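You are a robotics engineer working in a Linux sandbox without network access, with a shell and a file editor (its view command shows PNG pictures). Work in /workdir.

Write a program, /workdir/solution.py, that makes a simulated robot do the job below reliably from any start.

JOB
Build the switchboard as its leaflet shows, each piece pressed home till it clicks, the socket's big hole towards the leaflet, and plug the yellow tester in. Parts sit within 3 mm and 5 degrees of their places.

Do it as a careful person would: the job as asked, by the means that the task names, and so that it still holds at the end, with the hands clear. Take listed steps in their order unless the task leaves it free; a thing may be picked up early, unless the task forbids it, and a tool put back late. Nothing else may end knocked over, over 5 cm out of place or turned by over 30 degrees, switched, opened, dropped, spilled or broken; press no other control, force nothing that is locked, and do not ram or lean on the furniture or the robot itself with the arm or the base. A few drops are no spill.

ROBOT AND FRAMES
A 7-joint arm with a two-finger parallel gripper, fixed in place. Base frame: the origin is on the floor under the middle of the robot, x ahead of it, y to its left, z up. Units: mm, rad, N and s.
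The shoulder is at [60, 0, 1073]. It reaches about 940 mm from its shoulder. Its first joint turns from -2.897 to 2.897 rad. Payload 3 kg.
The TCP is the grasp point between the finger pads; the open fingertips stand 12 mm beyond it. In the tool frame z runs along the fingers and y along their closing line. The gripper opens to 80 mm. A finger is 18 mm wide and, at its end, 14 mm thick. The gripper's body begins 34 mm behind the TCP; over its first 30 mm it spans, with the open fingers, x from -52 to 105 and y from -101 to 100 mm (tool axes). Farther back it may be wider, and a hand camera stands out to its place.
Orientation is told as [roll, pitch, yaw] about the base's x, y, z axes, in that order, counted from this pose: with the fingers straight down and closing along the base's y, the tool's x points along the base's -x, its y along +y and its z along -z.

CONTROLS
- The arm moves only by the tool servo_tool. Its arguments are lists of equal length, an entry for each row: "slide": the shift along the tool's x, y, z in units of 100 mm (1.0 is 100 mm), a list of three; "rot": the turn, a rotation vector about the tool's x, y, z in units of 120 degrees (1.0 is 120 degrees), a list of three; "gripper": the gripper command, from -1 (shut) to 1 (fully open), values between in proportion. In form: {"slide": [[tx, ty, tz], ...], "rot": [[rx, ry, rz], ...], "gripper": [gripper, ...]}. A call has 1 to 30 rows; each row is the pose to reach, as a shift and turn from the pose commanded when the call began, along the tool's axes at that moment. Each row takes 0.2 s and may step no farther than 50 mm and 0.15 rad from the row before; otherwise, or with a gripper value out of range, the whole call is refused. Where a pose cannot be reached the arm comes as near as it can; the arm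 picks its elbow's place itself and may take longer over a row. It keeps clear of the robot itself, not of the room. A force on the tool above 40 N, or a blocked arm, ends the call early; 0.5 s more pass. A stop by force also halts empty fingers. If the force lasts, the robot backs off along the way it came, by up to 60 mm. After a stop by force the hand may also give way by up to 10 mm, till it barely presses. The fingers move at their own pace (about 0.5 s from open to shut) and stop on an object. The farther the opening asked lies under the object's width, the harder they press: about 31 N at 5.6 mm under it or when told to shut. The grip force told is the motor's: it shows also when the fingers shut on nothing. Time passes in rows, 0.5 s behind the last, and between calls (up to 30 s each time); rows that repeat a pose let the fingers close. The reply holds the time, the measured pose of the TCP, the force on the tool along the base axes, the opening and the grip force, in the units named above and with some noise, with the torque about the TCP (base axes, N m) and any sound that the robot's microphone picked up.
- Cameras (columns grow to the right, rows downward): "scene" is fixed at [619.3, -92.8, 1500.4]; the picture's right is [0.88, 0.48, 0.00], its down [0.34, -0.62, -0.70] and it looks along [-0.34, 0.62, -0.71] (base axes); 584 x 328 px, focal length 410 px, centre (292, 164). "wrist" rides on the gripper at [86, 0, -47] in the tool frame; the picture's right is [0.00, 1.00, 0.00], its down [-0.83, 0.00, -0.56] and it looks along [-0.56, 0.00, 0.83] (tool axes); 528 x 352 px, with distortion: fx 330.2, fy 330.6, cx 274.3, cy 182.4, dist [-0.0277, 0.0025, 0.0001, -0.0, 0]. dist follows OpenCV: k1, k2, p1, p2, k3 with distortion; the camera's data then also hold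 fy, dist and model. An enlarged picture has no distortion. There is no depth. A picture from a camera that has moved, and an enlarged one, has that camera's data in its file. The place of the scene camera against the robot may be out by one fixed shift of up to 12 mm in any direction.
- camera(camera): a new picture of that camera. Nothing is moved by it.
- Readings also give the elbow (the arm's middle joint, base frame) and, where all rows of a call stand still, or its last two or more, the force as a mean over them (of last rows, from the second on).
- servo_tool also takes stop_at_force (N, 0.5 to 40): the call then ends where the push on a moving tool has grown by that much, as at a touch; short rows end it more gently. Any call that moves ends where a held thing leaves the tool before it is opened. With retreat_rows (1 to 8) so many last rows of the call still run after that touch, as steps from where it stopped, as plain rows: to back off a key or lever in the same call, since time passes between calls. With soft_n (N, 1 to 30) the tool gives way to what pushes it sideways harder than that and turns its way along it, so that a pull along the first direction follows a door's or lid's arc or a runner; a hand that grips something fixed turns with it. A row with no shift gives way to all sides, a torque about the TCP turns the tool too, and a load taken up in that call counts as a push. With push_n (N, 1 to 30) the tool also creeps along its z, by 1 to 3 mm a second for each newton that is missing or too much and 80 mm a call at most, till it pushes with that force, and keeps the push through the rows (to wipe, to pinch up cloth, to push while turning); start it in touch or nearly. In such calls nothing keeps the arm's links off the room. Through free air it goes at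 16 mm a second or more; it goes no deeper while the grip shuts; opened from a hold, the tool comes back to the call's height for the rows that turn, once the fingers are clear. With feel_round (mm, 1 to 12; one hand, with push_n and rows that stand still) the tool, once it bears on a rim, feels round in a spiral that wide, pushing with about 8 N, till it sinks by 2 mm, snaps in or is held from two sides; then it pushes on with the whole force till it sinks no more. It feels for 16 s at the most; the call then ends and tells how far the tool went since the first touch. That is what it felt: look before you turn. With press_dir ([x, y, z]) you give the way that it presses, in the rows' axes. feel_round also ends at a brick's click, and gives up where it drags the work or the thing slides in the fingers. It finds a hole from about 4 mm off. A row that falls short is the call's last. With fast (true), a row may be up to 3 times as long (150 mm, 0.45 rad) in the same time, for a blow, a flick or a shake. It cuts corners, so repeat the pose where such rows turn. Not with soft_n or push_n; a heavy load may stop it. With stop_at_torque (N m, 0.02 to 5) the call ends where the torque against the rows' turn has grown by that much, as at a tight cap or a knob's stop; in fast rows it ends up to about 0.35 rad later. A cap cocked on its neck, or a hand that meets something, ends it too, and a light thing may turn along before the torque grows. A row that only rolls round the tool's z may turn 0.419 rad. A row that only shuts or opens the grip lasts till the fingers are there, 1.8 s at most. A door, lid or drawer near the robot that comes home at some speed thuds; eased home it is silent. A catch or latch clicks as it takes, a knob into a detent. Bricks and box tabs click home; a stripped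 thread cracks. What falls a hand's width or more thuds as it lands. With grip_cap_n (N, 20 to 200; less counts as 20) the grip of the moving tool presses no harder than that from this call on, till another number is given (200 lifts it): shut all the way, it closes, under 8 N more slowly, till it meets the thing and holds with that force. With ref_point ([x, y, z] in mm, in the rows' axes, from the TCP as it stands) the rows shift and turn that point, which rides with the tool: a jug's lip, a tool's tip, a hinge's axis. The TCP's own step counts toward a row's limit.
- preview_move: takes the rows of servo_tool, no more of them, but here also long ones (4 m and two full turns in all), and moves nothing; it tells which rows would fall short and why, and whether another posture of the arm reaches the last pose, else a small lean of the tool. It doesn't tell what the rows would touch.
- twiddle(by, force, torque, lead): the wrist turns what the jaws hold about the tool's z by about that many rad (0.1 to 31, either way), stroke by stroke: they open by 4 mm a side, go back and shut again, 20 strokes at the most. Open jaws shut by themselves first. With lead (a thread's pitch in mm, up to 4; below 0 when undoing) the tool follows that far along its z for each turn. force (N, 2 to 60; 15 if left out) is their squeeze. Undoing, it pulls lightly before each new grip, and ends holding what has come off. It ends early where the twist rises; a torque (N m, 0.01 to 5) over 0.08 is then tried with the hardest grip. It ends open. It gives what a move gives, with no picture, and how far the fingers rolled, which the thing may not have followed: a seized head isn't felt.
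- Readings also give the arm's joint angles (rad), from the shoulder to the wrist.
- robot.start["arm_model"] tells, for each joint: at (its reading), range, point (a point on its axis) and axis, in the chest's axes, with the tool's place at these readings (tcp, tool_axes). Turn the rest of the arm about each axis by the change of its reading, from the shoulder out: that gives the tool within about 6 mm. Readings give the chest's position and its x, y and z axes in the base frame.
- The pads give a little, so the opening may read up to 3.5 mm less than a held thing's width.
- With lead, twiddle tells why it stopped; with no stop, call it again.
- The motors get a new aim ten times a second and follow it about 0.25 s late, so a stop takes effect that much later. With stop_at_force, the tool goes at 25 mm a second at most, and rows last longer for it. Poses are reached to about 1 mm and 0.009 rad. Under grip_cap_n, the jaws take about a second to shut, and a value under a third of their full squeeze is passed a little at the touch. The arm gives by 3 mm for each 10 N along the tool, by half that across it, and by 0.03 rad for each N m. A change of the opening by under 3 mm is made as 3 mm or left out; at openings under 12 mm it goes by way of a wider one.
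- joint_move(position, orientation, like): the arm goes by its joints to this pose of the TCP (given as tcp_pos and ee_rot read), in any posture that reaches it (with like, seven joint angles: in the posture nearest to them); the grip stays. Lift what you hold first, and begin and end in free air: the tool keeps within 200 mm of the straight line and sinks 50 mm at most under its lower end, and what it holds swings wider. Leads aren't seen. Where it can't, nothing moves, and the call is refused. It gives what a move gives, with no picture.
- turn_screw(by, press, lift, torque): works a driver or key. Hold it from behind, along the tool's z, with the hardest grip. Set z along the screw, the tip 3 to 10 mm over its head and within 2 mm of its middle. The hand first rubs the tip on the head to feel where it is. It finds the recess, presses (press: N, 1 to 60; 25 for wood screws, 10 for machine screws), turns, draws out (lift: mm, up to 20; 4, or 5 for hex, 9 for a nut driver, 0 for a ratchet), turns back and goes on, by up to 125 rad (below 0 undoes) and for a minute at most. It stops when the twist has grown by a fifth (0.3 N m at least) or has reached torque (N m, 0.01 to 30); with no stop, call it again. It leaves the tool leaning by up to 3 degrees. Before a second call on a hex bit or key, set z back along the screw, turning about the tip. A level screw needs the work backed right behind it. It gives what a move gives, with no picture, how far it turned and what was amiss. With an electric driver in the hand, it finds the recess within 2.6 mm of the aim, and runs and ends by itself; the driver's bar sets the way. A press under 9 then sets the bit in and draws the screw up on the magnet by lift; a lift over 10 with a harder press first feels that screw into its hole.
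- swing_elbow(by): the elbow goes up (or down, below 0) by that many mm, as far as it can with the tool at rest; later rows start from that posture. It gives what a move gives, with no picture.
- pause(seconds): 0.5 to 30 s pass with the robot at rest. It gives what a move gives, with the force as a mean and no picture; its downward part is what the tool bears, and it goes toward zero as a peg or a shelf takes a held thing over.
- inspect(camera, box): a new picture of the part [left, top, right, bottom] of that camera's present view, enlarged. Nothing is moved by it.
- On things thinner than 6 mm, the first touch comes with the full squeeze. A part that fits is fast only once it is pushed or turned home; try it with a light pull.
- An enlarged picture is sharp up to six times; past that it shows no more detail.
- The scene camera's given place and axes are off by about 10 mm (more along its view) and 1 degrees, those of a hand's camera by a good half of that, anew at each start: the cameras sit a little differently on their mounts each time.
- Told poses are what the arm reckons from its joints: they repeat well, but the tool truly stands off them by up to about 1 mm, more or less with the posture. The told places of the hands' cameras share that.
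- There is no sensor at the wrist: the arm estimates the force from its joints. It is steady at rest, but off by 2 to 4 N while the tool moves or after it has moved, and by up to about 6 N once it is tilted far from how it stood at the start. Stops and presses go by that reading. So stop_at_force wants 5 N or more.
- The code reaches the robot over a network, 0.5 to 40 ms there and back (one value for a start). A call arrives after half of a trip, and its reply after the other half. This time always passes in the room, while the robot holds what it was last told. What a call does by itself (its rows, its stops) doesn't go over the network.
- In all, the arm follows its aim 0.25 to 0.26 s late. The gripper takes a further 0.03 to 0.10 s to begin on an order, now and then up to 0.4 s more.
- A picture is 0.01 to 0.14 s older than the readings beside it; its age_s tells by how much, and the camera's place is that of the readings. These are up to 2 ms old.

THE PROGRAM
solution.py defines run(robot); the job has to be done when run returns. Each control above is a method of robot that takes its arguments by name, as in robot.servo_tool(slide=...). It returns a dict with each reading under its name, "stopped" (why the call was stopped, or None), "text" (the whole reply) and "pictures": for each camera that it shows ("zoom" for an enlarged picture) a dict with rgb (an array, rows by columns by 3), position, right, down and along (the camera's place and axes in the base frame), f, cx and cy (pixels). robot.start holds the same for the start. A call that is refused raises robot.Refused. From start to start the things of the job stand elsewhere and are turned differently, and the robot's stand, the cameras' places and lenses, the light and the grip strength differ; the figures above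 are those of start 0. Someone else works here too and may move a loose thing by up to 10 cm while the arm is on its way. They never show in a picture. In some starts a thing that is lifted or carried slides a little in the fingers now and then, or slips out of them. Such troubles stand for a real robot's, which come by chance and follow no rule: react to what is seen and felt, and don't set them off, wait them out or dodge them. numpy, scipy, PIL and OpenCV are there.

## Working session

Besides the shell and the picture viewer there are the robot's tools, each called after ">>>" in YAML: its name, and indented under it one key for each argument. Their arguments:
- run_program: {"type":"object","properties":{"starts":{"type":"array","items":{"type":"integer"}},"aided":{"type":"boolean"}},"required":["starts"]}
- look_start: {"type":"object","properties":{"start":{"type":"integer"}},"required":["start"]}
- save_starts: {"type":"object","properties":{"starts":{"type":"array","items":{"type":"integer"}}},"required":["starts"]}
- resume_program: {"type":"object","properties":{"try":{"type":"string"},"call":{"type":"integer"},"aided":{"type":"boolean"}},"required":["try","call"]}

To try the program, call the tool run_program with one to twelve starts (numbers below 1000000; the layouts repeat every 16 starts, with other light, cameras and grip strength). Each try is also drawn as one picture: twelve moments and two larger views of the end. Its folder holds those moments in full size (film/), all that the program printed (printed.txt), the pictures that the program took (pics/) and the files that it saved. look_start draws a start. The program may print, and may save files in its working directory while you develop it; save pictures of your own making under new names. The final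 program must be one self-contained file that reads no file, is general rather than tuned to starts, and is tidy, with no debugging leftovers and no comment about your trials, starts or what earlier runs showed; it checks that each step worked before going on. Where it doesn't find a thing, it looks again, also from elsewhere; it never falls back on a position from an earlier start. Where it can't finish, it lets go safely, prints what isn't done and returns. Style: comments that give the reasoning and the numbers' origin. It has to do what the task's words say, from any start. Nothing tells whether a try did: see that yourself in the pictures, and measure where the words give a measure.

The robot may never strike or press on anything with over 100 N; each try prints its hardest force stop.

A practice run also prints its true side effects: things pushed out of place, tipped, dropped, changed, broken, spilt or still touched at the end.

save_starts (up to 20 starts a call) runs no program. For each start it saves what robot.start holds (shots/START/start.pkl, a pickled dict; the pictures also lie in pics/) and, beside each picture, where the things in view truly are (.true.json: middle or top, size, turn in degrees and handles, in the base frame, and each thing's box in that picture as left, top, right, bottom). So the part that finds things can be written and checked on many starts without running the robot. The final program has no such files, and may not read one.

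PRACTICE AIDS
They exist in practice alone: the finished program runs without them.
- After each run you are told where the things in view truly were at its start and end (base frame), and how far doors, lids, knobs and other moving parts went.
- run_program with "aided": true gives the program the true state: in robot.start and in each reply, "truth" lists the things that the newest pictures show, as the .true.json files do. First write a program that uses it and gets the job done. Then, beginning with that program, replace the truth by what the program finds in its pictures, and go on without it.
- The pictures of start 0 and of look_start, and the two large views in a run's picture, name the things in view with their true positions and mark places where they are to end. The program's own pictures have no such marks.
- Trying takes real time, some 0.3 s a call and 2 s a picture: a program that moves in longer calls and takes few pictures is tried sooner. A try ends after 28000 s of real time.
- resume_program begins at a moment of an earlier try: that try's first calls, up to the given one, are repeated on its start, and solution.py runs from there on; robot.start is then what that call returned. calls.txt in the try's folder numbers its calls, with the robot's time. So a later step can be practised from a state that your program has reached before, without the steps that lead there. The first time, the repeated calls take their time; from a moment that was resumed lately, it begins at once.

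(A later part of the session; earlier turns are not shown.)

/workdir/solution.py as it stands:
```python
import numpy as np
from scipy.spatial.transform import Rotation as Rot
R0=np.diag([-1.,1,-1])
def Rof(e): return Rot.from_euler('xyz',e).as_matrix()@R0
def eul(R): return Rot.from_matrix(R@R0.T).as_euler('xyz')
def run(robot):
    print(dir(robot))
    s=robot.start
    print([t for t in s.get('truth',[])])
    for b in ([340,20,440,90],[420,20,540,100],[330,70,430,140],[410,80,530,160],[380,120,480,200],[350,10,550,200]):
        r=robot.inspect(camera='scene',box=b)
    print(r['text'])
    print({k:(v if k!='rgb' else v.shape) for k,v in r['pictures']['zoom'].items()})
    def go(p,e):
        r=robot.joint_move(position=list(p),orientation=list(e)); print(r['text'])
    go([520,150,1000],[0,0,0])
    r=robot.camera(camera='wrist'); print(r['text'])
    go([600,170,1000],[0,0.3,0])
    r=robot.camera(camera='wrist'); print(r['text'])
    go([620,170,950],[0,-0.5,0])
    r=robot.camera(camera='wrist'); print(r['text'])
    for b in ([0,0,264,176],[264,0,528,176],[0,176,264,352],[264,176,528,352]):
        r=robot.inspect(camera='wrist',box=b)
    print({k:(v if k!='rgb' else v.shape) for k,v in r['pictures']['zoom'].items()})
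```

```bash
cd /workdir; ls -R runs/003_start1; cat runs/003_start1/calls.txt; head -c 2500 runs/003_start1/printed.txt; python3 -c "
from PIL import Image
import glob
f=sorted(glob.glob('runs/003_start1/pics/*.png'))
f=[x for x in f if not x.endswith('000_scene.png') and not x.endswith('000_wrist.png')]
print(f)
W=Image.new('RGB',(584*2,354*3))
for j,x in enumerate(f[:6]): W.paste(Image.open(x),((j%2)*584,(j//2)*354))
W.save('pics/a.png')
W=Image.new('RGB',(584*2,354*4))
for j,x in enumerate(f[6:]): W.paste(Image.open(x),((j%2)*584,(j//2)*354))
W.save('pics/b.png')
"
```

```text
runs/003_start1:
calls.txt
film
film.png
pics
printed.txt
solution.py

runs/003_start1/film:
00_0s.png
01_0s.png
02_0s.png
03_5s.png
04_5s.png
05_5s.png
06_5s.png
07_5s.png
08_5s.png
09_5s.png
10_5s.png
11_5s.png

runs/003_start1/pics:
000_scene.json
000_scene.png
000_wrist.json
000_wrist.png
001_zoom.json
001_zoom.png
002_zoom.json
002_zoom.png
003_zoom.json
003_zoom.png
004_zoom.json
004_zoom.png
005_zoom.json
005_zoom.png
006_zoom.json
006_zoom.png
008_wrist.json
008_wrist.png
010_wrist.json
010_wrist.png
013_wrist.json
013_wrist.png
014_zoom.json
014_zoom.png
015_zoom.json
015_zoom.png
016_zoom.json
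016_zoom.png
017_zoom.json
017_zoom.png
1 0.0 s inspect
2 0.1 s inspect
3 0.1 s inspect
4 0.1 s inspect
5 0.2 s inspect
6 0.2 s inspect
7 1.4 s joint_move
8 1.4 s camera
9 3.0 s joint_move
10 3.0 s camera
11 5.3 s joint_move
12 5.3 s camera
13 5.3 s inspect
14 5.4 s inspect
15 5.4 s inspect
16 5.5 s inspect
['Refused', '__class__', '__delattr__', '__dict__', '__dir__', '__doc__', '__eq__', '__firstlineno__', '__format__', '__ge__', '__getattr__', '__getattribute__', '__getstate__', '__gt__', '__hash__', '__init__', '__init_subclass__', '__le__', '__lt__', '__module__', '__ne__', '__new__', '__reduce__', '__reduce_ex__', '__repr__', '__setattr__', '__sizeof__', '__static_attributes__', '__str__', '__subclasshook__', '__weakref__', '_answer', '_n', 'start']
[{'name': 'module grid', 'centre': [673.0, 321.0, 737.0], 'size': [238.0, 84.0, 6.0], 'yaw': 4.0, 'tilt': 0, 'foot_top_z': [734.0, 740.0]}, {'name': 'light switch', 'centre': [468.0, 31.0, 731.0], 'size': [22.0, 45.0, 35.0], 'yaw': 10.0, 'tilt': 86, 'foot_top_z': [719.0, 743.0]}, {'name': 'light switch', 'centre': [500.0, 274.0, 731.0], 'size': [22.0, 45.0, 35.0], 'yaw': -126.0, 'tilt': 86, 'foot_top_z': [719.0, 743.0]}, {'name': 'bell button', 'centre': [589.0, 170.0, 731.0], 'size': [22.0, 45.0, 34.0], 'yaw': 141.0, 'tilt': 86, 'foot_top_z': [719.0, 743.0]}, {'name': 'circuit breaker', 'centre': [422.0, 88.0, 731.0], 'size': [22.0, 45.0, 34.0], 'yaw': -88.0, 'tilt': 86, 'foot_top_z': [719.0, 743.0]}, {'name': 'pilot lamp module', 'centre': [574.0, 63.0, 731.0], 'size': [22.0, 45.0, 34.0], 'yaw': 83.0, 'tilt': 86, 'foot_top_z': [719.0, 743.0]}, {'name': 'power switch', 'centre': [497.0, 113.0, 731.0], 'size': [22.0, 45.0, 35.0], 'yaw': 140.0, 'tilt': 86, 'foot_top_z': [719.0, 743.0]}, {'name': 'three-pin module', 'centre':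 [750.0, 106.0, 735.0], 'size': [45.0, 45.0, 31.0], 'yaw': -168.0, 'tilt': 0, 'foot_top_z': [720.0, 751.0]}, {'name': 'cover plate', 'centre': [637.0, -170.0, 729.0], 'size': [246.0, 92.0, 12.0], 'yaw': -178.0, 'tilt': 4, 'foot_top_z': [720.0, 739.0]}, {'name': 'socket tester', 'centre': [586.0, 17.0, 741.0], 'size': [42.0, 42.0, 49.0], 'yaw': 155.0, 'tilt': 90, 'foot_top_z': [711.0, 771.0]}, {'name': 'plate rest', 'centre': [673.0, 321.0, 727.0], 'size': [100.0, 162.0, 14.0], 'yaw': -86.0, 'tilt': 0, 'foot_top_z': [720.0, 734.0]}]
1.73 times; it has an f, cx and cy of its own
{'position': array([  88. , -561. , 1343.4]), 'right': array([ 0.8372, -0.5469,  0.    ]), 'down': array([-0.2949, -0.4514, -0.8422]), 'along': array([ 0.4606,  0.7051, -0.5392]), 'f': 773.6, 'cx': 79.9, 'cy': 265.9, 'age_s': 0.052, 'rgb': (328, 584, 3)}
time: 1.4
tcp_pos: [520.3, 149.4, 999.7]
ee_rot: [0.002, 0.003, -0.002]
contact_force: [-0.7, -1.0, -0.7]
wrist_torque: [-0.01, 0.0, -0.01]
grip_width: 79.9
finger_f['runs/003_start1/pics/001_zoom.png', 'runs/003_start1/pics/002_zoom.png', 'runs/003_start1/pics/003_zoom.png', 'runs/003_start1/pics/004_zoom.png', 'runs/003_start1/pics/005_zoom.png', 'runs/003_start1/pics/006_zoom.png', 'runs/003_start1/pics/008_wrist.png', 'runs/003_start1/pics/010_wrist.png', 'runs/003_start1/pics/013_wrist.png', 'runs/003_start1/pics/014_zoom.png', 'runs/003_start1/pics/015_zoom.png', 'runs/003_start1/pics/016_zoom.png', 'runs/003_start1/pics/017_zoom.png']
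```

View /workdir/pics/a.png

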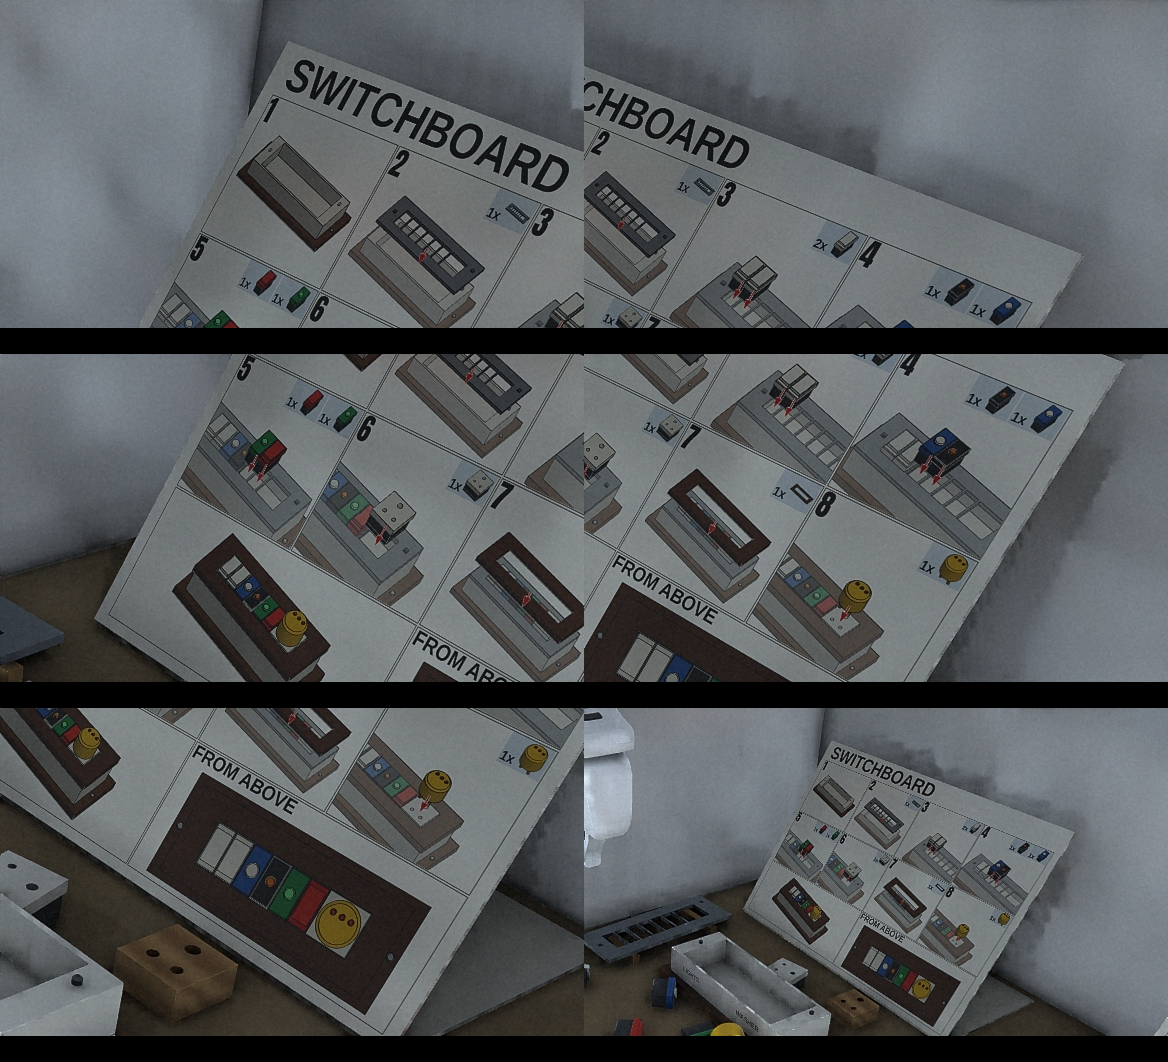

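View /workdir/pics/b.png

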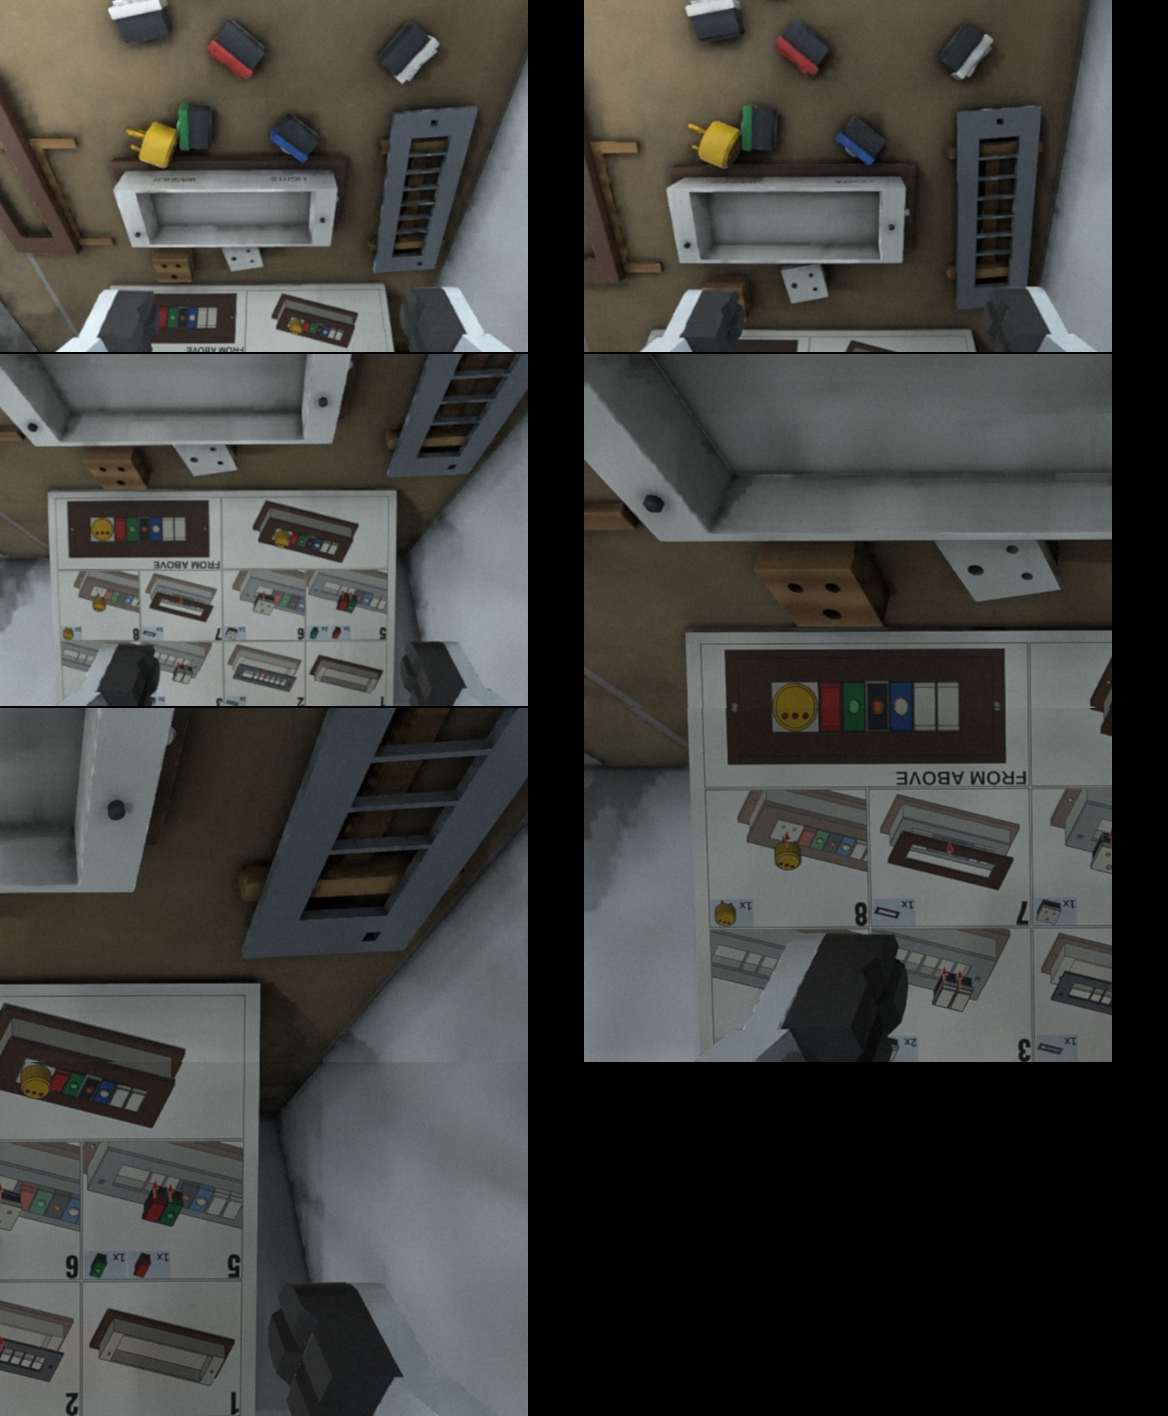

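View /workdir/runs/003_start1/film.png

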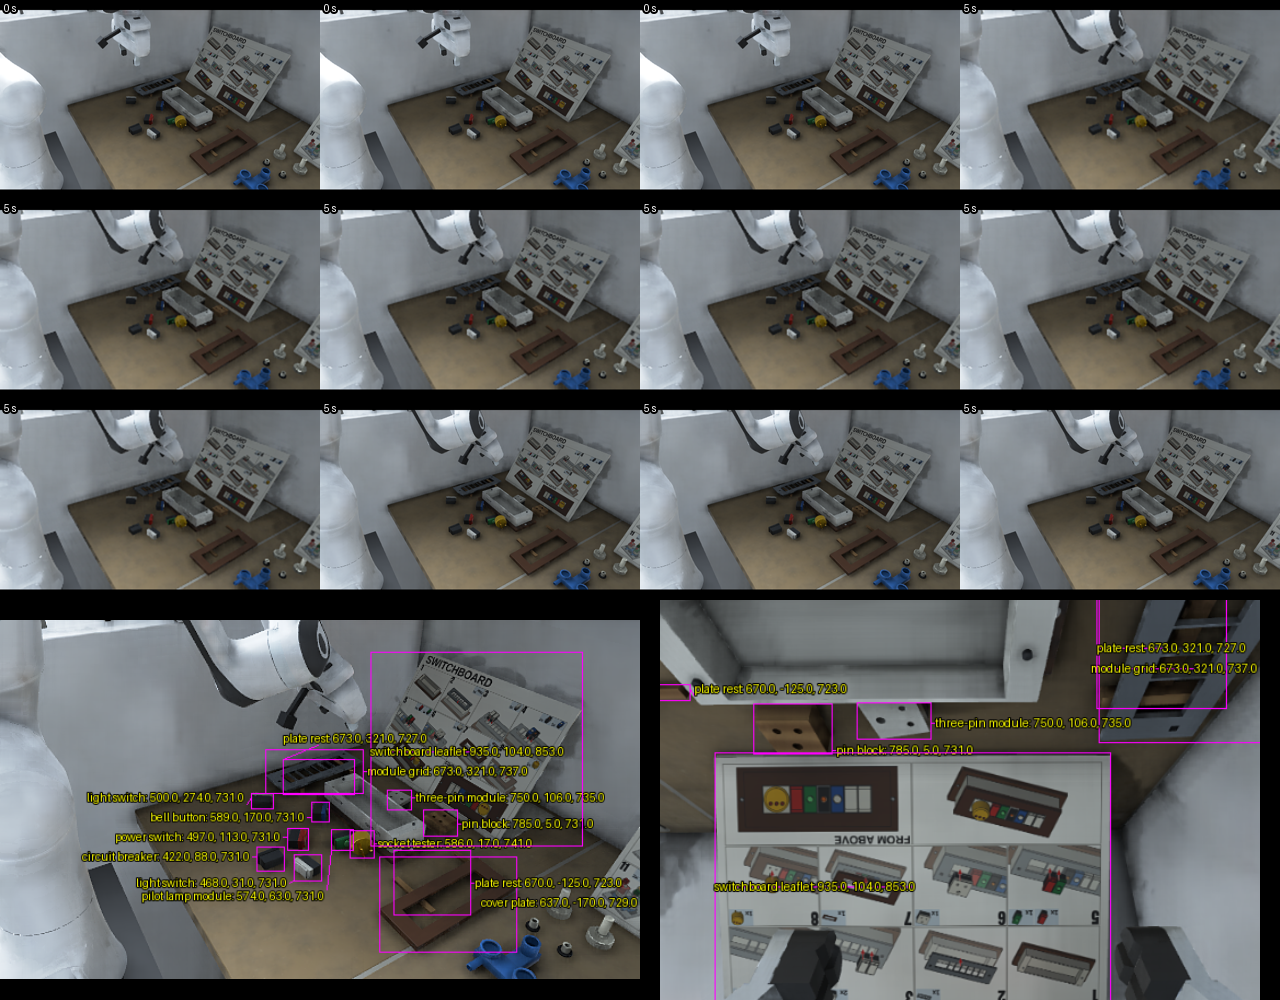

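```bash
cd /workdir; mkdir -p dev; cat > dev/base0.py <<'E'
import numpy as np, pickle, json
from scipy.spatial.transform import Rotation as Rot
R0=np.diag([-1.,1,-1])
def Rof(e): return Rot.from_euler('xyz',e).as_matrix()@R0
def eul(R): return Rot.from_matrix(R@R0.T).as_euler('xyz')
CP=np.array([86,0,-47.]); CA=np.array([-0.562,0,0.827])
def Rz(a): return Rot.from_euler('z',a).as_matrix()
def Ry(a): return Rot.from_euler('y',a).as_matrix()
def Rx(a): return Rot.from_euler('x',a).as_matrix()
class B:
    def __init__(s,robot): s.r=robot; s.last=robot.start; s.log=[]; s.g=1
    @property
    def p(s): return np.array(s.last['tcp_pos'],float)
    @property
    def R(s): return Rof(s.last['ee_rot'])
    def move(s,p,R=None,g=None,step=40,**kw):
        if R is None: R=s.R
        if g is not None: s.g=g
        d=s.R.T@(np.array(p,float)-s.p); rv=Rot.from_matrix(s.R.T@R).as_rotvec()
        n=int(max(1,np.ceil(np.linalg.norm(d)/step),np.ceil(np.linalg.norm(rv)/0.14)))
        t=np.arange(1,n+1)[:,None]/n
        s.last=s.r.servo_tool(slide=(t*d/100).tolist(),rot=(t*rv/(2*np.pi/3)).tolist(),gripper=[s.g]*n,**kw)
        if s.last['stopped']: print('STOP',s.last['stopped'])
        return s.last
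    def show(s,tag=''):
        l=s.last; print(tag,l['time'],l['tcp_pos'],l['ee_rot'],'F',l['contact_force'],'T',l['wrist_torque'],'w',l['grip_width'],l['finger_force'],l['stopped'] or '',[x for x in l['text'].split('\n') if not x.startswith(('time','tcp_','ee_r','contact_f','wrist_t','grip_w','finger_f','joint a','elbow','chest'))])
    def view(s,P,yaw,pitch,D,roll=0):
        R=Rz(yaw)@Ry(pitch)@Rx(roll)@R0
        s.move(np.array(P)-R@(CP+D*CA),R)
    def zoom(s,P,half,tag=''):
        c=s.R.T@(np.array(P)-s.p)-CP
        z=c@CA; u=274.3+330*c[1]/z; v=182.4+330*(c@np.array([-.827,0,-.562]))/z
        h=330*half/z
        box=[max(0,u-1.5*h),max(0,v-h),min(528,u+1.5*h),min(352,v+h)]
        r=s.r.inspect(camera='wrist',box=[int(b) for b in box])
        s.log.append(dict(tag=tag,pic=r['pictures']['zoom'],truth=r.get('truth'),p=s.p,R=s.R,text=r['text']))
    def cam(s,name='wrist',tag=''):
        r=s.r.camera(camera=name)
        s.log.append(dict(tag=tag,pic=r['pictures'][name],truth=r.get('truth'),p=s.p,R=s.R,text=r['text']))
        return r
    def save(s): pickle.dump(s.log,open('log.pkl','wb'))
E
cat dev/base0.py > solution.py; cat >> solution.py <<'E'
def run(robot):
    b=B(robot)
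    T={}
    for t in robot.start['truth']: T.setdefault(t['name'],[]).append(np.array(t['centre']))
    box=np.array([670,105,770])
    b.view(box,0,0.55,260); b.cam(tag='box'); b.show()
    b.zoom(box+[0,70,0],55,'boxL'); b.zoom(box+[0,-70,0],55,'boxR')
    b.view(box,0,-0.2,260); b.cam(tag='box2'); b.show()
    b.zoom(box+[0,70,-20],65,'boxL2'); b.zoom(box+[0,-70,-20],65,'boxR2')
    g=T['module grid'][0]
    b.view(g,-1.2,0.55,280); b.cam(tag='grid'); b.show()
    b.zoom(g+[60,0,0],55,'g1'); b.zoom(g+[-60,0,0],55,'g2')
    b.view(g,0.5,0.0,250); b.cam(tag='grid2'); b.show()
    b.zoom(g+[70,0,0],50,'g1'); b.zoom(g+[-60,0,0],50,'g2')
    g=T['cover plate'][0]
    b.view(g,-1.2,0.55,280); b.cam(tag='cov'); b.show()
    b.zoom(g+[60,0,0],55,'c1'); b.zoom(g+[-60,0,0],55,'c2')
    for n in ['light switch','bell button','circuit breaker','power switch','pilot lamp module','socket tester','three-pin module']:
        g=T[n][0]
        b.view(g,0,0.55,220); b.zoom(g,36,n); b.show(n)
        b.view(g,0,-0.1,220); b.zoom(g,36,n+'2')
    b.save()
E
cat > dev/mont.py <<'E'
import pickle,sys,numpy as np,cv2
def mont(ims,out,cols=3,w=528,h=352,tags=None,gain=True):
    rows=(len(ims)+cols-1)//cols
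    W=np.zeros((rows*h,cols*w,3),np.uint8)
    for j,im in enumerate(ims):
        s=min(w/im.shape[1],h/im.shape[0])
        if abs(s-1)>0.02: im=cv2.resize(im,None,fx=s,fy=s,interpolation=cv2.INTER_AREA if s<1 else cv2.INTER_CUBIC)
        im=np.ascontiguousarray(im[:h,:w])
        if gain: im=(255*np.clip(im/max(np.percentile(im,99.5),1),0,1)**0.75).astype(np.uint8)
        if tags: cv2.putText(im,str(tags[j]),(3,12),0,0.45,(255,255,0),1)
        W[(j//cols)*h:(j//cols)*h+im.shape[0],(j%cols)*w:(j%cols)*w+im.shape[1]]=im
    cv2.imwrite(out,W[:,:,::-1])
if __name__=='__main__':
    L=pickle.load(open(sys.argv[1],'rb')); a,b=int(sys.argv[2]),int(sys.argv[3])
    mont([l['pic']['rgb'] for l in L[a:b]],sys.argv[4] if len(sys.argv)>4 else 'pics/a.png',tags=[f"{a+i} {l['tag']}" for i,l in enumerate(L[a:b])])
E
```

```text
(no output)
```

>>> run_program:
  starts: [1]
  aided: true

```text
start 1: the program ran to its end; ended at 39 s after 48 calls; force stops 0; side effects: none; picture: runs/004_start1/film.png
truly, at the start (base frame, mm): module grid middle [673.0, 321.0, 737.0], turned 4.0 degrees; light switch middle [468.0, 31.0, 731.0], turned 10.0 degrees; light switch middle [500.0, 274.0, 731.0], turned -126.0 degrees; bell button middle [589.0, 170.0, 731.0], turned 141.0 degrees; circuit breaker middle [422.0, 88.0, 731.0], turned -88.0 degrees; pilot lamp module middle [574.0, 63.0, 731.0], turned 83.0 degrees; power switch middle [497.0, 113.0, 731.0], turned 140.0 degrees; three-pin module middle [750.0, 106.0, 735.0], turned -168.0 degrees; cover plate middle [637.0, -170.0, 729.0], turned -178.0 degrees; socket tester middle [586.0, 17.0, 741.0], turned 155.0 degrees; plate rest middle [673.0, 321.0, 727.0], turned -86.0 degrees
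truly, at the end (base frame, mm): module grid middle [673.0, 321.0, 737.0], turned 4.0 degrees; light switch middle [468.0, 31.0, 731.0], turned 10.0 degrees; light switch middle [500.0, 274.0, 731.0], turned -126.0 degrees; bell button middle [589.0, 170.0, 731.0], turned 141.0 degrees; circuit breaker middle [422.0, 88.0, 731.0], turned -88.0 degrees; pilot lamp module middle [574.0, 63.0, 731.0], turned 83.0 degrees; power switch middle [497.0, 113.0, 731.0], turned 140.0 degrees; three-pin module middle [750.0, 106.0, 735.0], turned -168.0 degrees; cover plate middle [637.0, -170.0, 729.0], turned -178.0 degrees; socket tester middle [586.0, 17.0, 741.0], turned 155.0 degrees; pin block middle [785.0, 5.0, 731.0], turned -90.0 degrees; switchboard leaflet middle [935.0, 104.0, 853.0], turned -90.0 degrees; plate rest middle [673.0, 321.0, 727.0], turned -86.0 degrees; plate rest middle [670.0, -125.0, 723.0], turned -90.0 degrees; diaphragm middle [715.0, -285.0, 728.0], turned -90.0 degrees; plunger guide middle [785.0, -285.0, 746.0], turned -90.0 degrees
 2.0 [706.2, 104.8, 945.0] [0.0, 0.546, 0.002] F [-2.5, -0.8, 2.2] T [0.01, -0.34, -0.1] w 79.9 0.1  ["joints allow a turn about the tool's z of: [2.094, -4.014]"]
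 3.9 [577.7, 105.8, 922.6] [0.002, -0.197, -0.002] F [1.7, -2.9, -0.3] T [0.41, 0.14, 0.13] w 79.9 0.1  ["joints allow a turn about the tool's z of: [1.745, -4.014]"]
 6.6 [686.5, 288.0, 931.5] [-0.005, 0.548, -1.202] F [-0.4, -1.2, 0.8] T [-0.13, -0.09, -0.26] w 79.9 0.0  ["joints allow a turn about the tool's z of: [0.873, -5.585]"]
 9.9 [624.9, 295.3, 896.4] [-0.003, -0.003, 0.501] F [0.0, -1.4, 0.5] T [0.22, -0.02, -0.06] w 79.9 0.0  ["joints allow a turn about the tool's z of: [2.618, -4.189]"]
 13.1 [648.9, -204.0, 922.6] [-0.003, 0.555, -1.203] F [-0.2, 1.1, 0.4] T [-0.26, -0.06, -0.15] w 79.9 0.0  ["joints allow a turn about the tool's z of: [1.571, -4.887]"]
light switch 15.5 [506.8, 30.7, 864.4] [0.0, 0.548, 0.002] F [-0.5, -0.1, 1.0] T [-0.13, -0.06, -0.11] w 79.9 0.1  ["joints allow a turn about the tool's z of: [2.094, -3.84]"]
bell button 19.1 [627.0, 169.9, 865.5] [-0.002, 0.557, 0.003] F [-0.6, -1.4, 0.4] T [0.01, -0.01, -0.26] w 79.9 0.1  ["joints allow a turn about the tool's z of: [2.094, -4.363]"]
circuit breaker 22.2 [461.1, 88.5, 866.4] [0.0, 0.546, 0.002] F [-0.1, 0.1, 0.9] T [-0.06, -0.01, -0.1] w 79.9 0.0  ["joints allow a turn about the tool's z of: [1.92, -3.84]"]
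power switch 25.4 [535.4, 113.2, 865.5] [-0.003, 0.552, 0.005] F [-2.7, 0.4, 1.1] T [-0.18, -0.32, -0.15] w 79.9 0.0  ["joints allow a turn about the tool's z of: [2.094, -4.538]"]
pilot lamp module 29.3 [612.6, 63.3, 864.8] [-0.002, 0.553, 0.0] F [-1.5, -1.3, 0.6] T [-0.08, -0.1, -0.24] w 79.9 0.0  ["joints allow a turn about the tool's z of: [2.618, -4.363]"]
socket tester 33.2 [624.1, 16.6, 876.5] [-0.002, 0.544, -0.002] F [-1.7, 1.1, 1.5] T [-0.11, -0.12, 0.05] w 79.9 0.0  ["joints allow a turn about the tool's z of: [2.618, -4.189]"]
three-pin module 37.5 [756.8, 94.1, 868.6] [-0.002, 0.475, -0.005] F [-1.4, -0.5, 0.7] T [-0.2, -0.06, -0.14] w 79.9 0.1  ['out of reach, approached as far as the arm can: row 7 (row 7: the arm is stretched; short by 34.0 mm and 0.087 rad)', "joints allow a turn about the tool's z of: [1.92, -3.84]"]
```

```bash
cd /workdir; ls runs/004_start1; python3 dev/mont.py runs/004_start1/log.pkl 0 15 pics/a.png; python3 dev/mont.py runs/004_start1/log.pkl 15 29 pics/b.png
```

```text
calls.txt
film
film.png
log.pkl
pics
printed.txt
solution.py
```

View /workdir/pics/a.png

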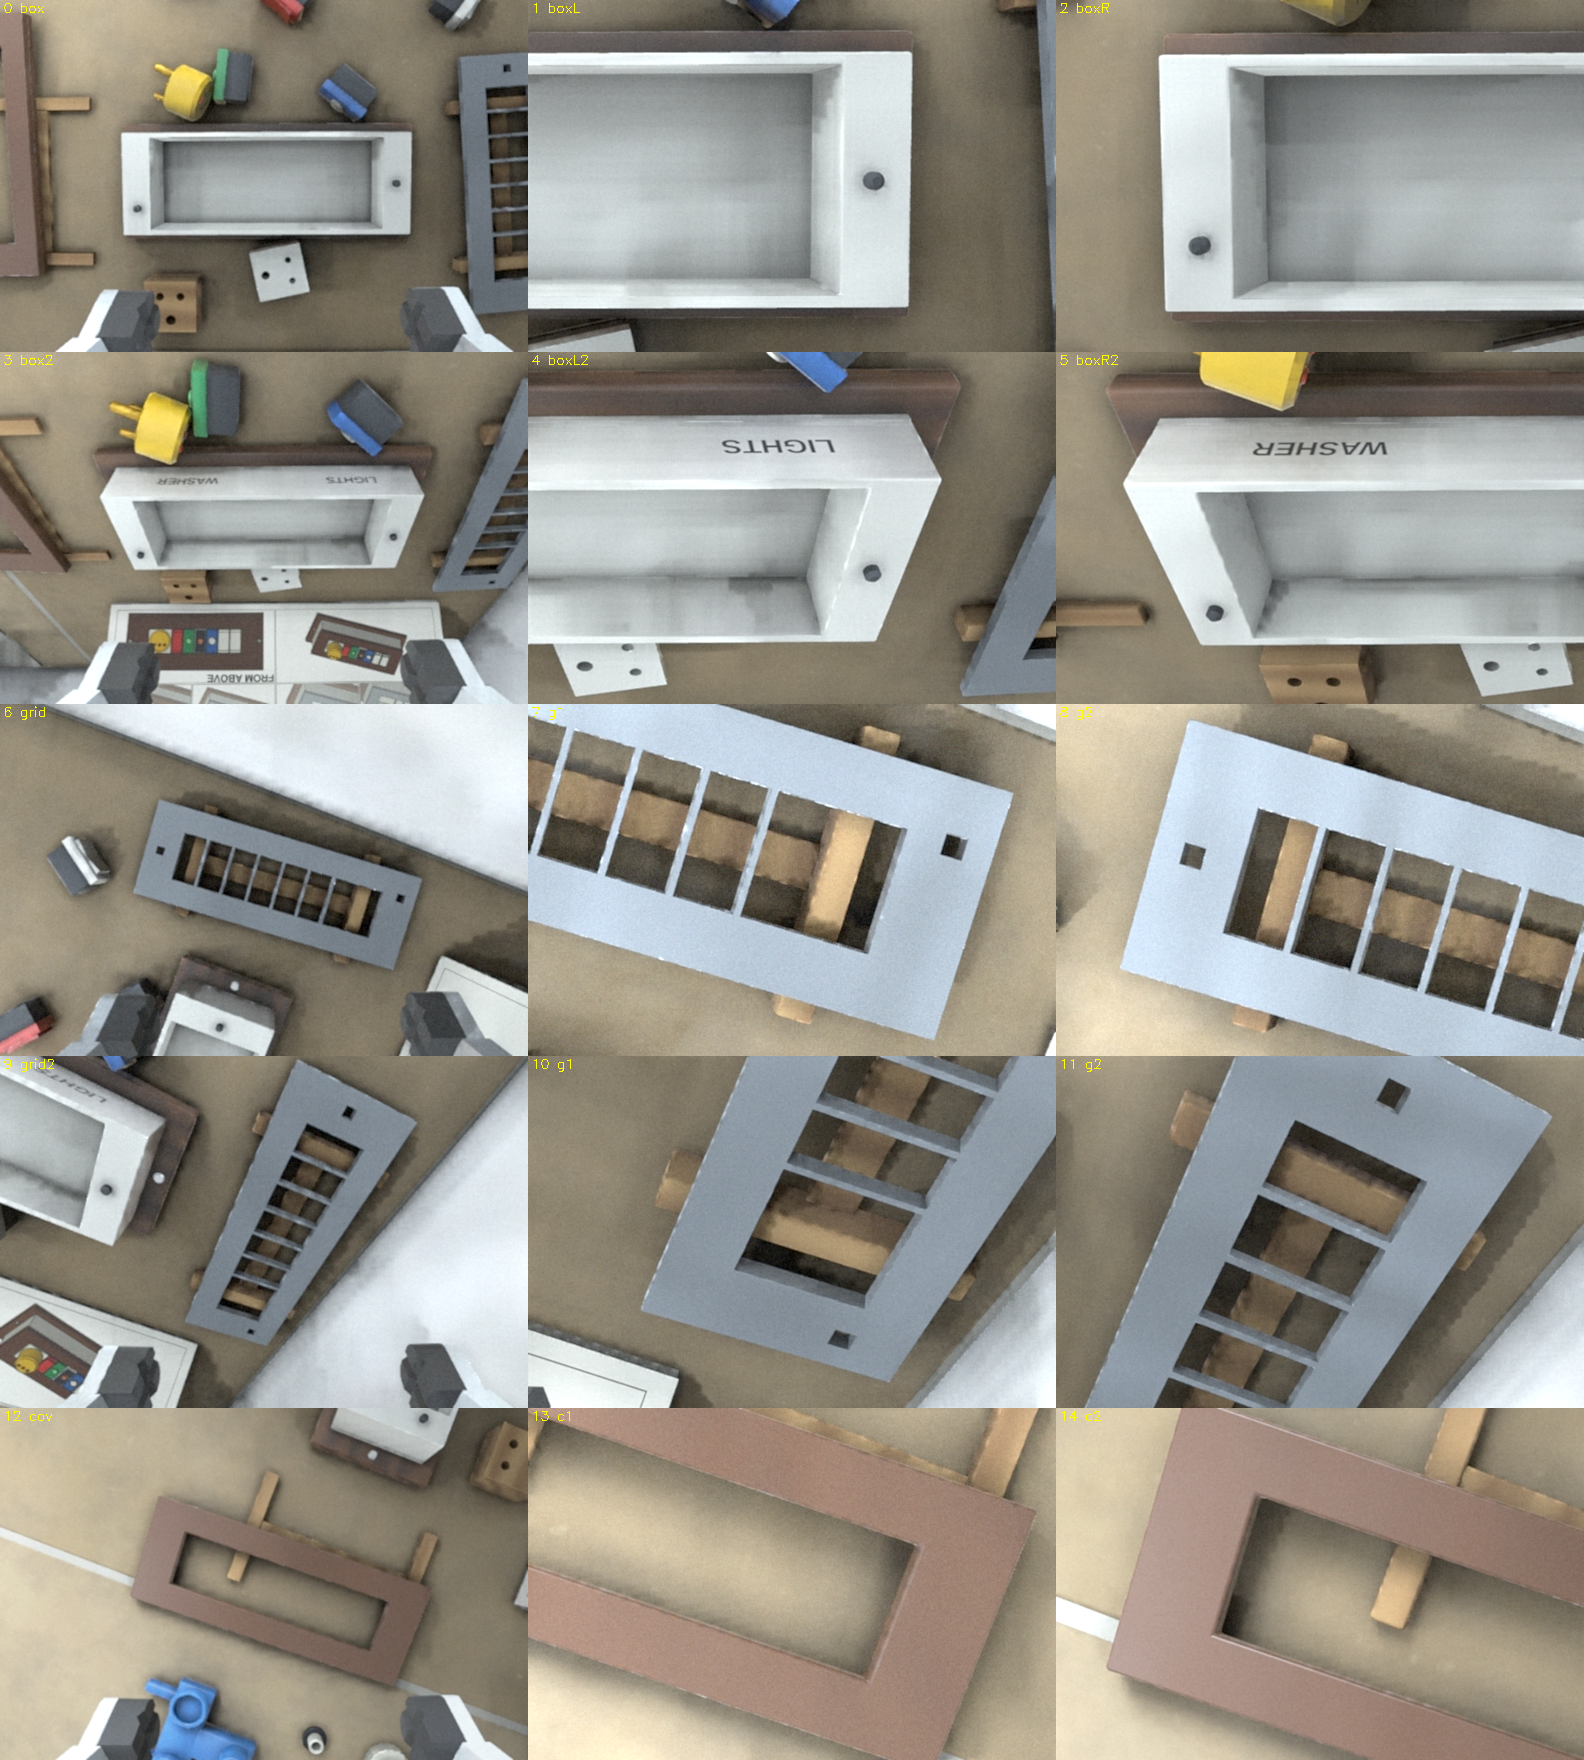

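View /workdir/pics/b.png

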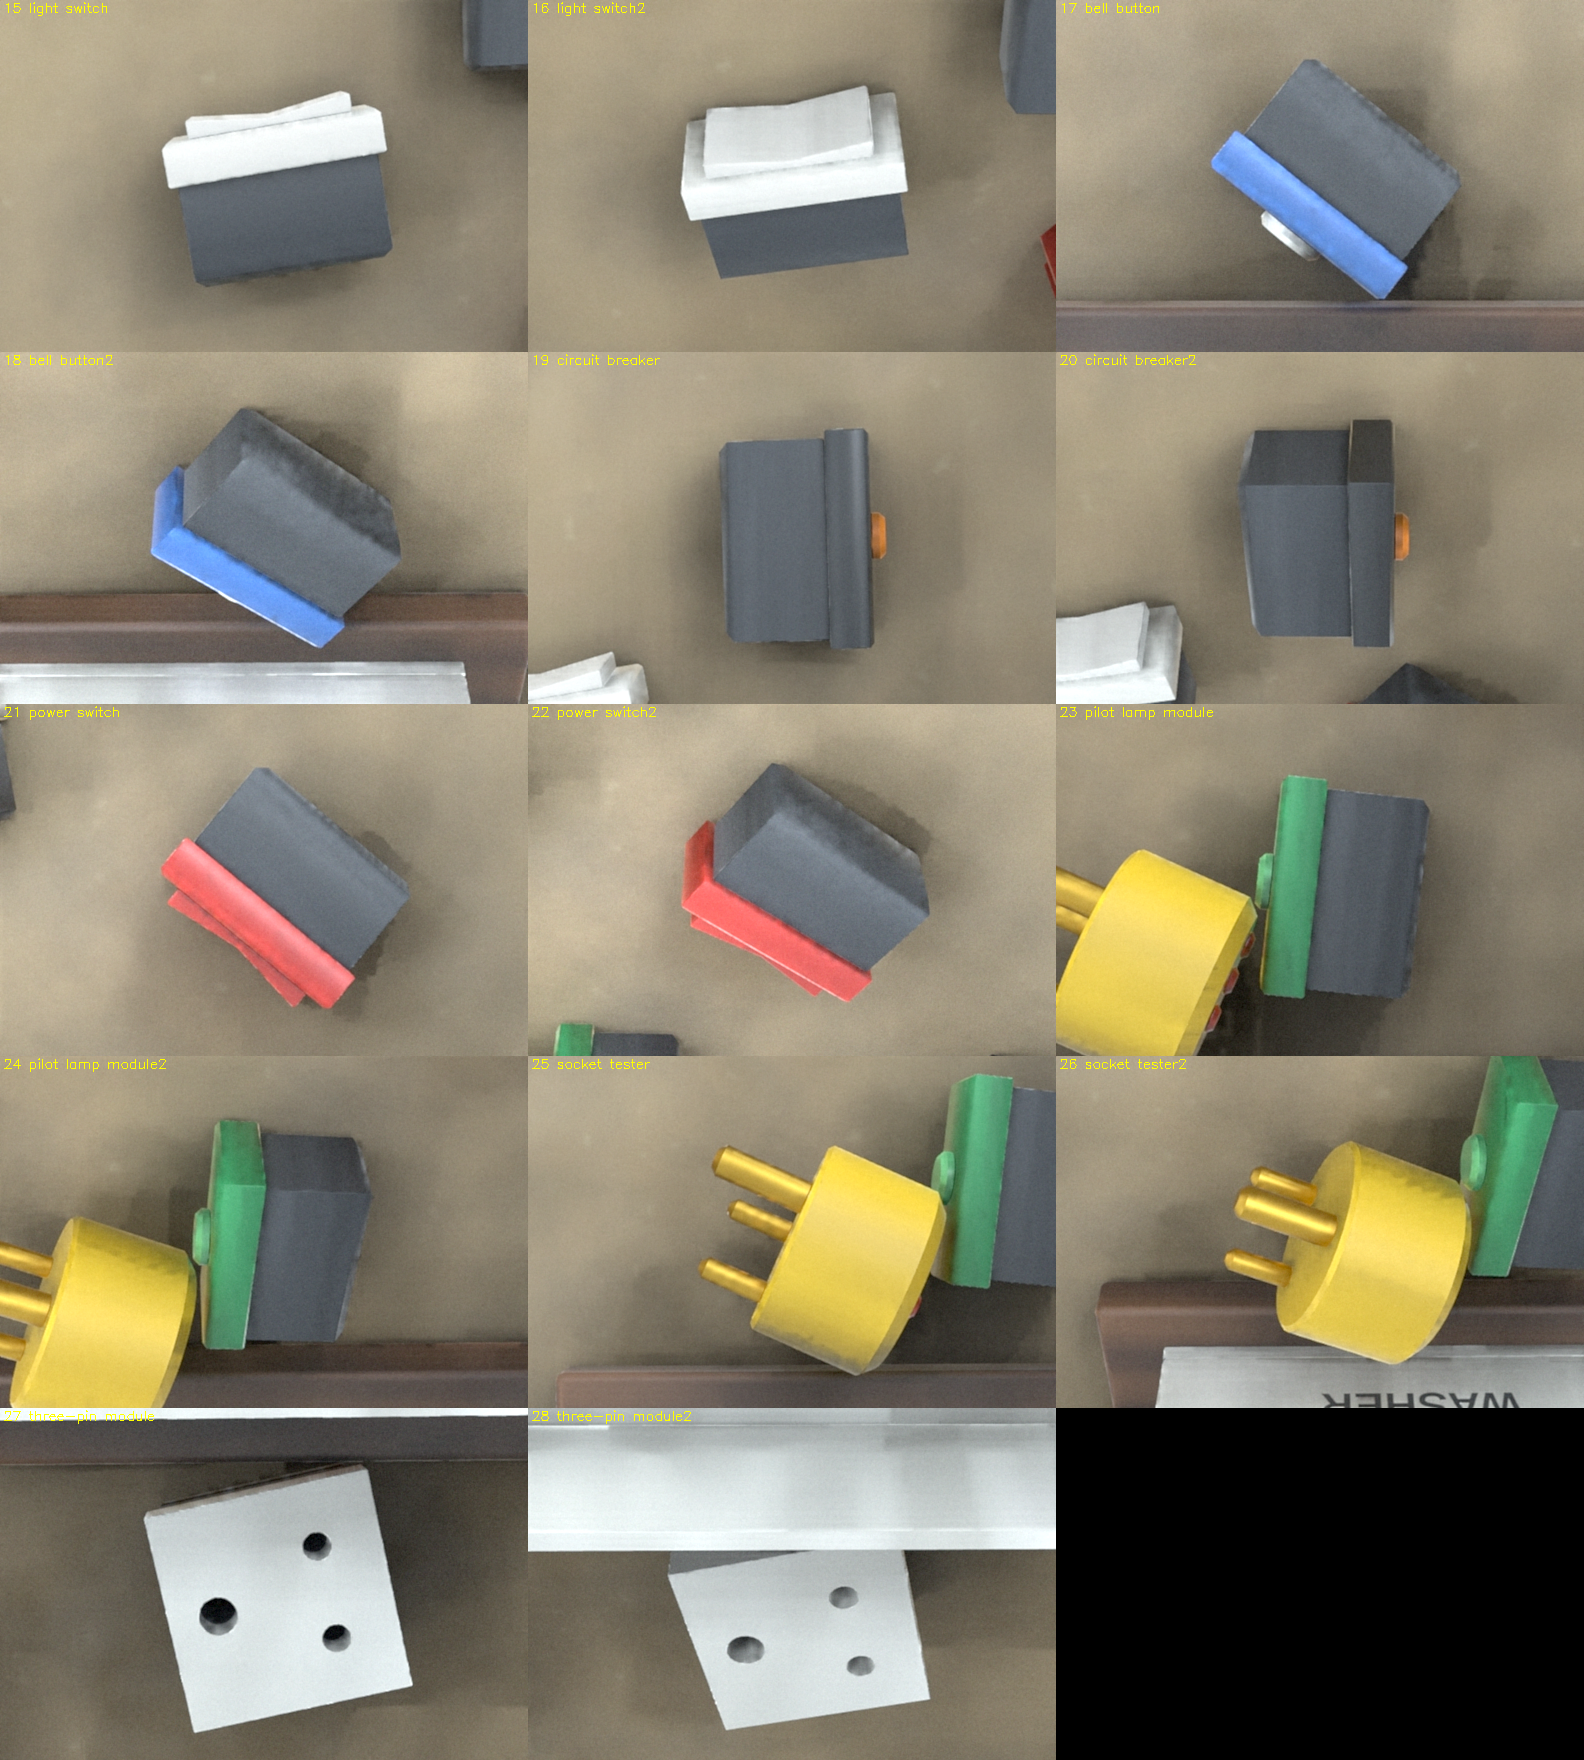

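```bash
cd /workdir; cat dev/base0.py > solution.py; cat >> solution.py <<'E'
def run(robot):
    b=B(robot)
    sc=robot.start['pictures']['scene']
    def zs(P,half,tag):
        c=np.array(P)-sc['position']; z=c@sc['along']; u=sc['cx']+sc['f']*(c@sc['right'])/z; v=sc['cy']+sc['f']*(c@sc['down'])/z
        h=sc['f']*half/z
        r=robot.inspect(camera='scene',box=[int(x) for x in (u-1.78*h,v-h,u+1.78*h,v+h)])
        b.log.append(dict(tag=tag,pic=r['pictures']['zoom'],p=b.p,R=b.R,text=r['text'],q=b.last['joint angles']))
    # leaflet
    L=np.array([860,40,770.])
    b.view(L,0,-0.1,260); b.show(); b.cam(tag='leaf'); b.zoom(L+[0,0,0],50,'above'); b.zoom(L+[0,40,0],25,'above2'); b.zoom([860,190,770],50,'done'); b.zoom([960,65,890],40,'3'); b.zoom([925,250,840],40,'5')
    P=sc['position']+sc['along']*700+[0,0,-30]
    print(P)
    P=np.array([420,-60,930.])
    d=P-sc['position']; az=np.arctan2(d[1],d[0]); el=np.arctan2(-d[2],np.hypot(d[0],d[1]))
    print(az,el)
    # tool y along the view
    b.move([450,0,1000],R0)
    R=Rz(az-np.pi/2)@Rx(-el)@R0
    b.move(P+[0,0,0],R); b.show(); zs(P+R@[20,0,-60],100,'side'); zs(P+R@[0,0,-20],45,'side')
    R=Rz(az)@Ry(el)@R0
    b.move(P+[0,0,0],R); b.show(); zs(P+R@[0,0,-60],100,'front'); zs(P+R@[0,0,-20],45,'front')
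    b.move(P,R,g=-1); b.move(P,R); zs(P+R@[0,0,-20],45,'front shut'); b.cam(tag='shut')
    b.move(P,R,g=0.2); b.move(P,R); b.cam(tag='48')
    b.save()
E
```

```text
(no output)
```

>>> run_program:
  starts: [1]

```text
start 1: the program ran to its end; ended at 14 s after 21 calls; force stops 0; side effects: none; picture: runs/005_start1/film.png
truly, at the start (base frame, mm): module grid middle [673.0, 321.0, 737.0], turned 4.0 degrees; light switch middle [468.0, 31.0, 731.0], turned 10.0 degrees; light switch middle [500.0, 274.0, 731.0], turned -126.0 degrees; bell button middle [589.0, 170.0, 731.0], turned 141.0 degrees; circuit breaker middle [422.0, 88.0, 731.0], turned -88.0 degrees; pilot lamp module middle [574.0, 63.0, 731.0], turned 83.0 degrees; power switch middle [497.0, 113.0, 731.0], turned 140.0 degrees; three-pin module middle [750.0, 106.0, 735.0], turned -168.0 degrees; cover plate middle [637.0, -170.0, 729.0], turned -178.0 degrees; socket tester middle [586.0, 17.0, 741.0], turned 155.0 degrees; plate rest middle [673.0, 321.0, 727.0], turned -86.0 degrees
truly, at the end (base frame, mm): module grid middle [673.0, 321.0, 737.0], turned 4.0 degrees; light switch middle [468.0, 31.0, 731.0], turned 10.0 degrees; light switch middle [500.0, 274.0, 731.0], turned -126.0 degrees; bell button middle [589.0, 170.0, 731.0], turned 141.0 degrees; circuit breaker middle [422.0, 88.0, 731.0], turned -88.0 degrees; pilot lamp module middle [574.0, 63.0, 731.0], turned 83.0 degrees; power switch middle [497.0, 113.0, 731.0], turned 140.0 degrees; three-pin module middle [750.0, 106.0, 735.0], turned -168.0 degrees; cover plate middle [637.0, -170.0, 729.0], turned -178.0 degrees; socket tester middle [586.0, 17.0, 741.0], turned 155.0 degrees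; plate rest middle [670.0, -125.0, 723.0], turned -90.0 degrees; valve body middle [611.0, -320.0, 740.0], turned -90.0 degrees; pin block middle [785.0, 5.0, 731.0], turned -90.0 degrees; diaphragm middle [715.0, -285.0, 728.0], turned -90.0 degrees
 2.9 [783.5, 39.7, 930.6] [0.002, -0.101, 0.0] F [0.5, -2.0, -0.7] T [0.18, 0.03, -0.05] w 79.9 0.1  ["joints allow a turn about the tool's z of: [2.269, -4.014]"]
[410.42 -67.43 935.96]
0.9855625209711456 0.6025118895297887
 7.3 [420.7, -60.0, 930.9] [-0.607, -0.002, -0.583] F [0.6, -0.6, -0.9] T [0.05, 0.07, -0.09] w 79.9 0.0  ["joints allow a turn about the tool's z of: [1.047, -4.538]"]
 10.5 [419.9, -59.7, 929.3] [0.005, 0.604, 0.988] F [-0.3, -0.3, 0.4] T [0.1, 0.1, -0.04] w 79.9 0.0  ["joints allow a turn about the tool's z of: [2.618, -2.967]"]
```

```bash
cd /workdir; python3 dev/mont.py runs/005_start1/log.pkl 0 13 pics/a.png
```

```text
(no output)
```

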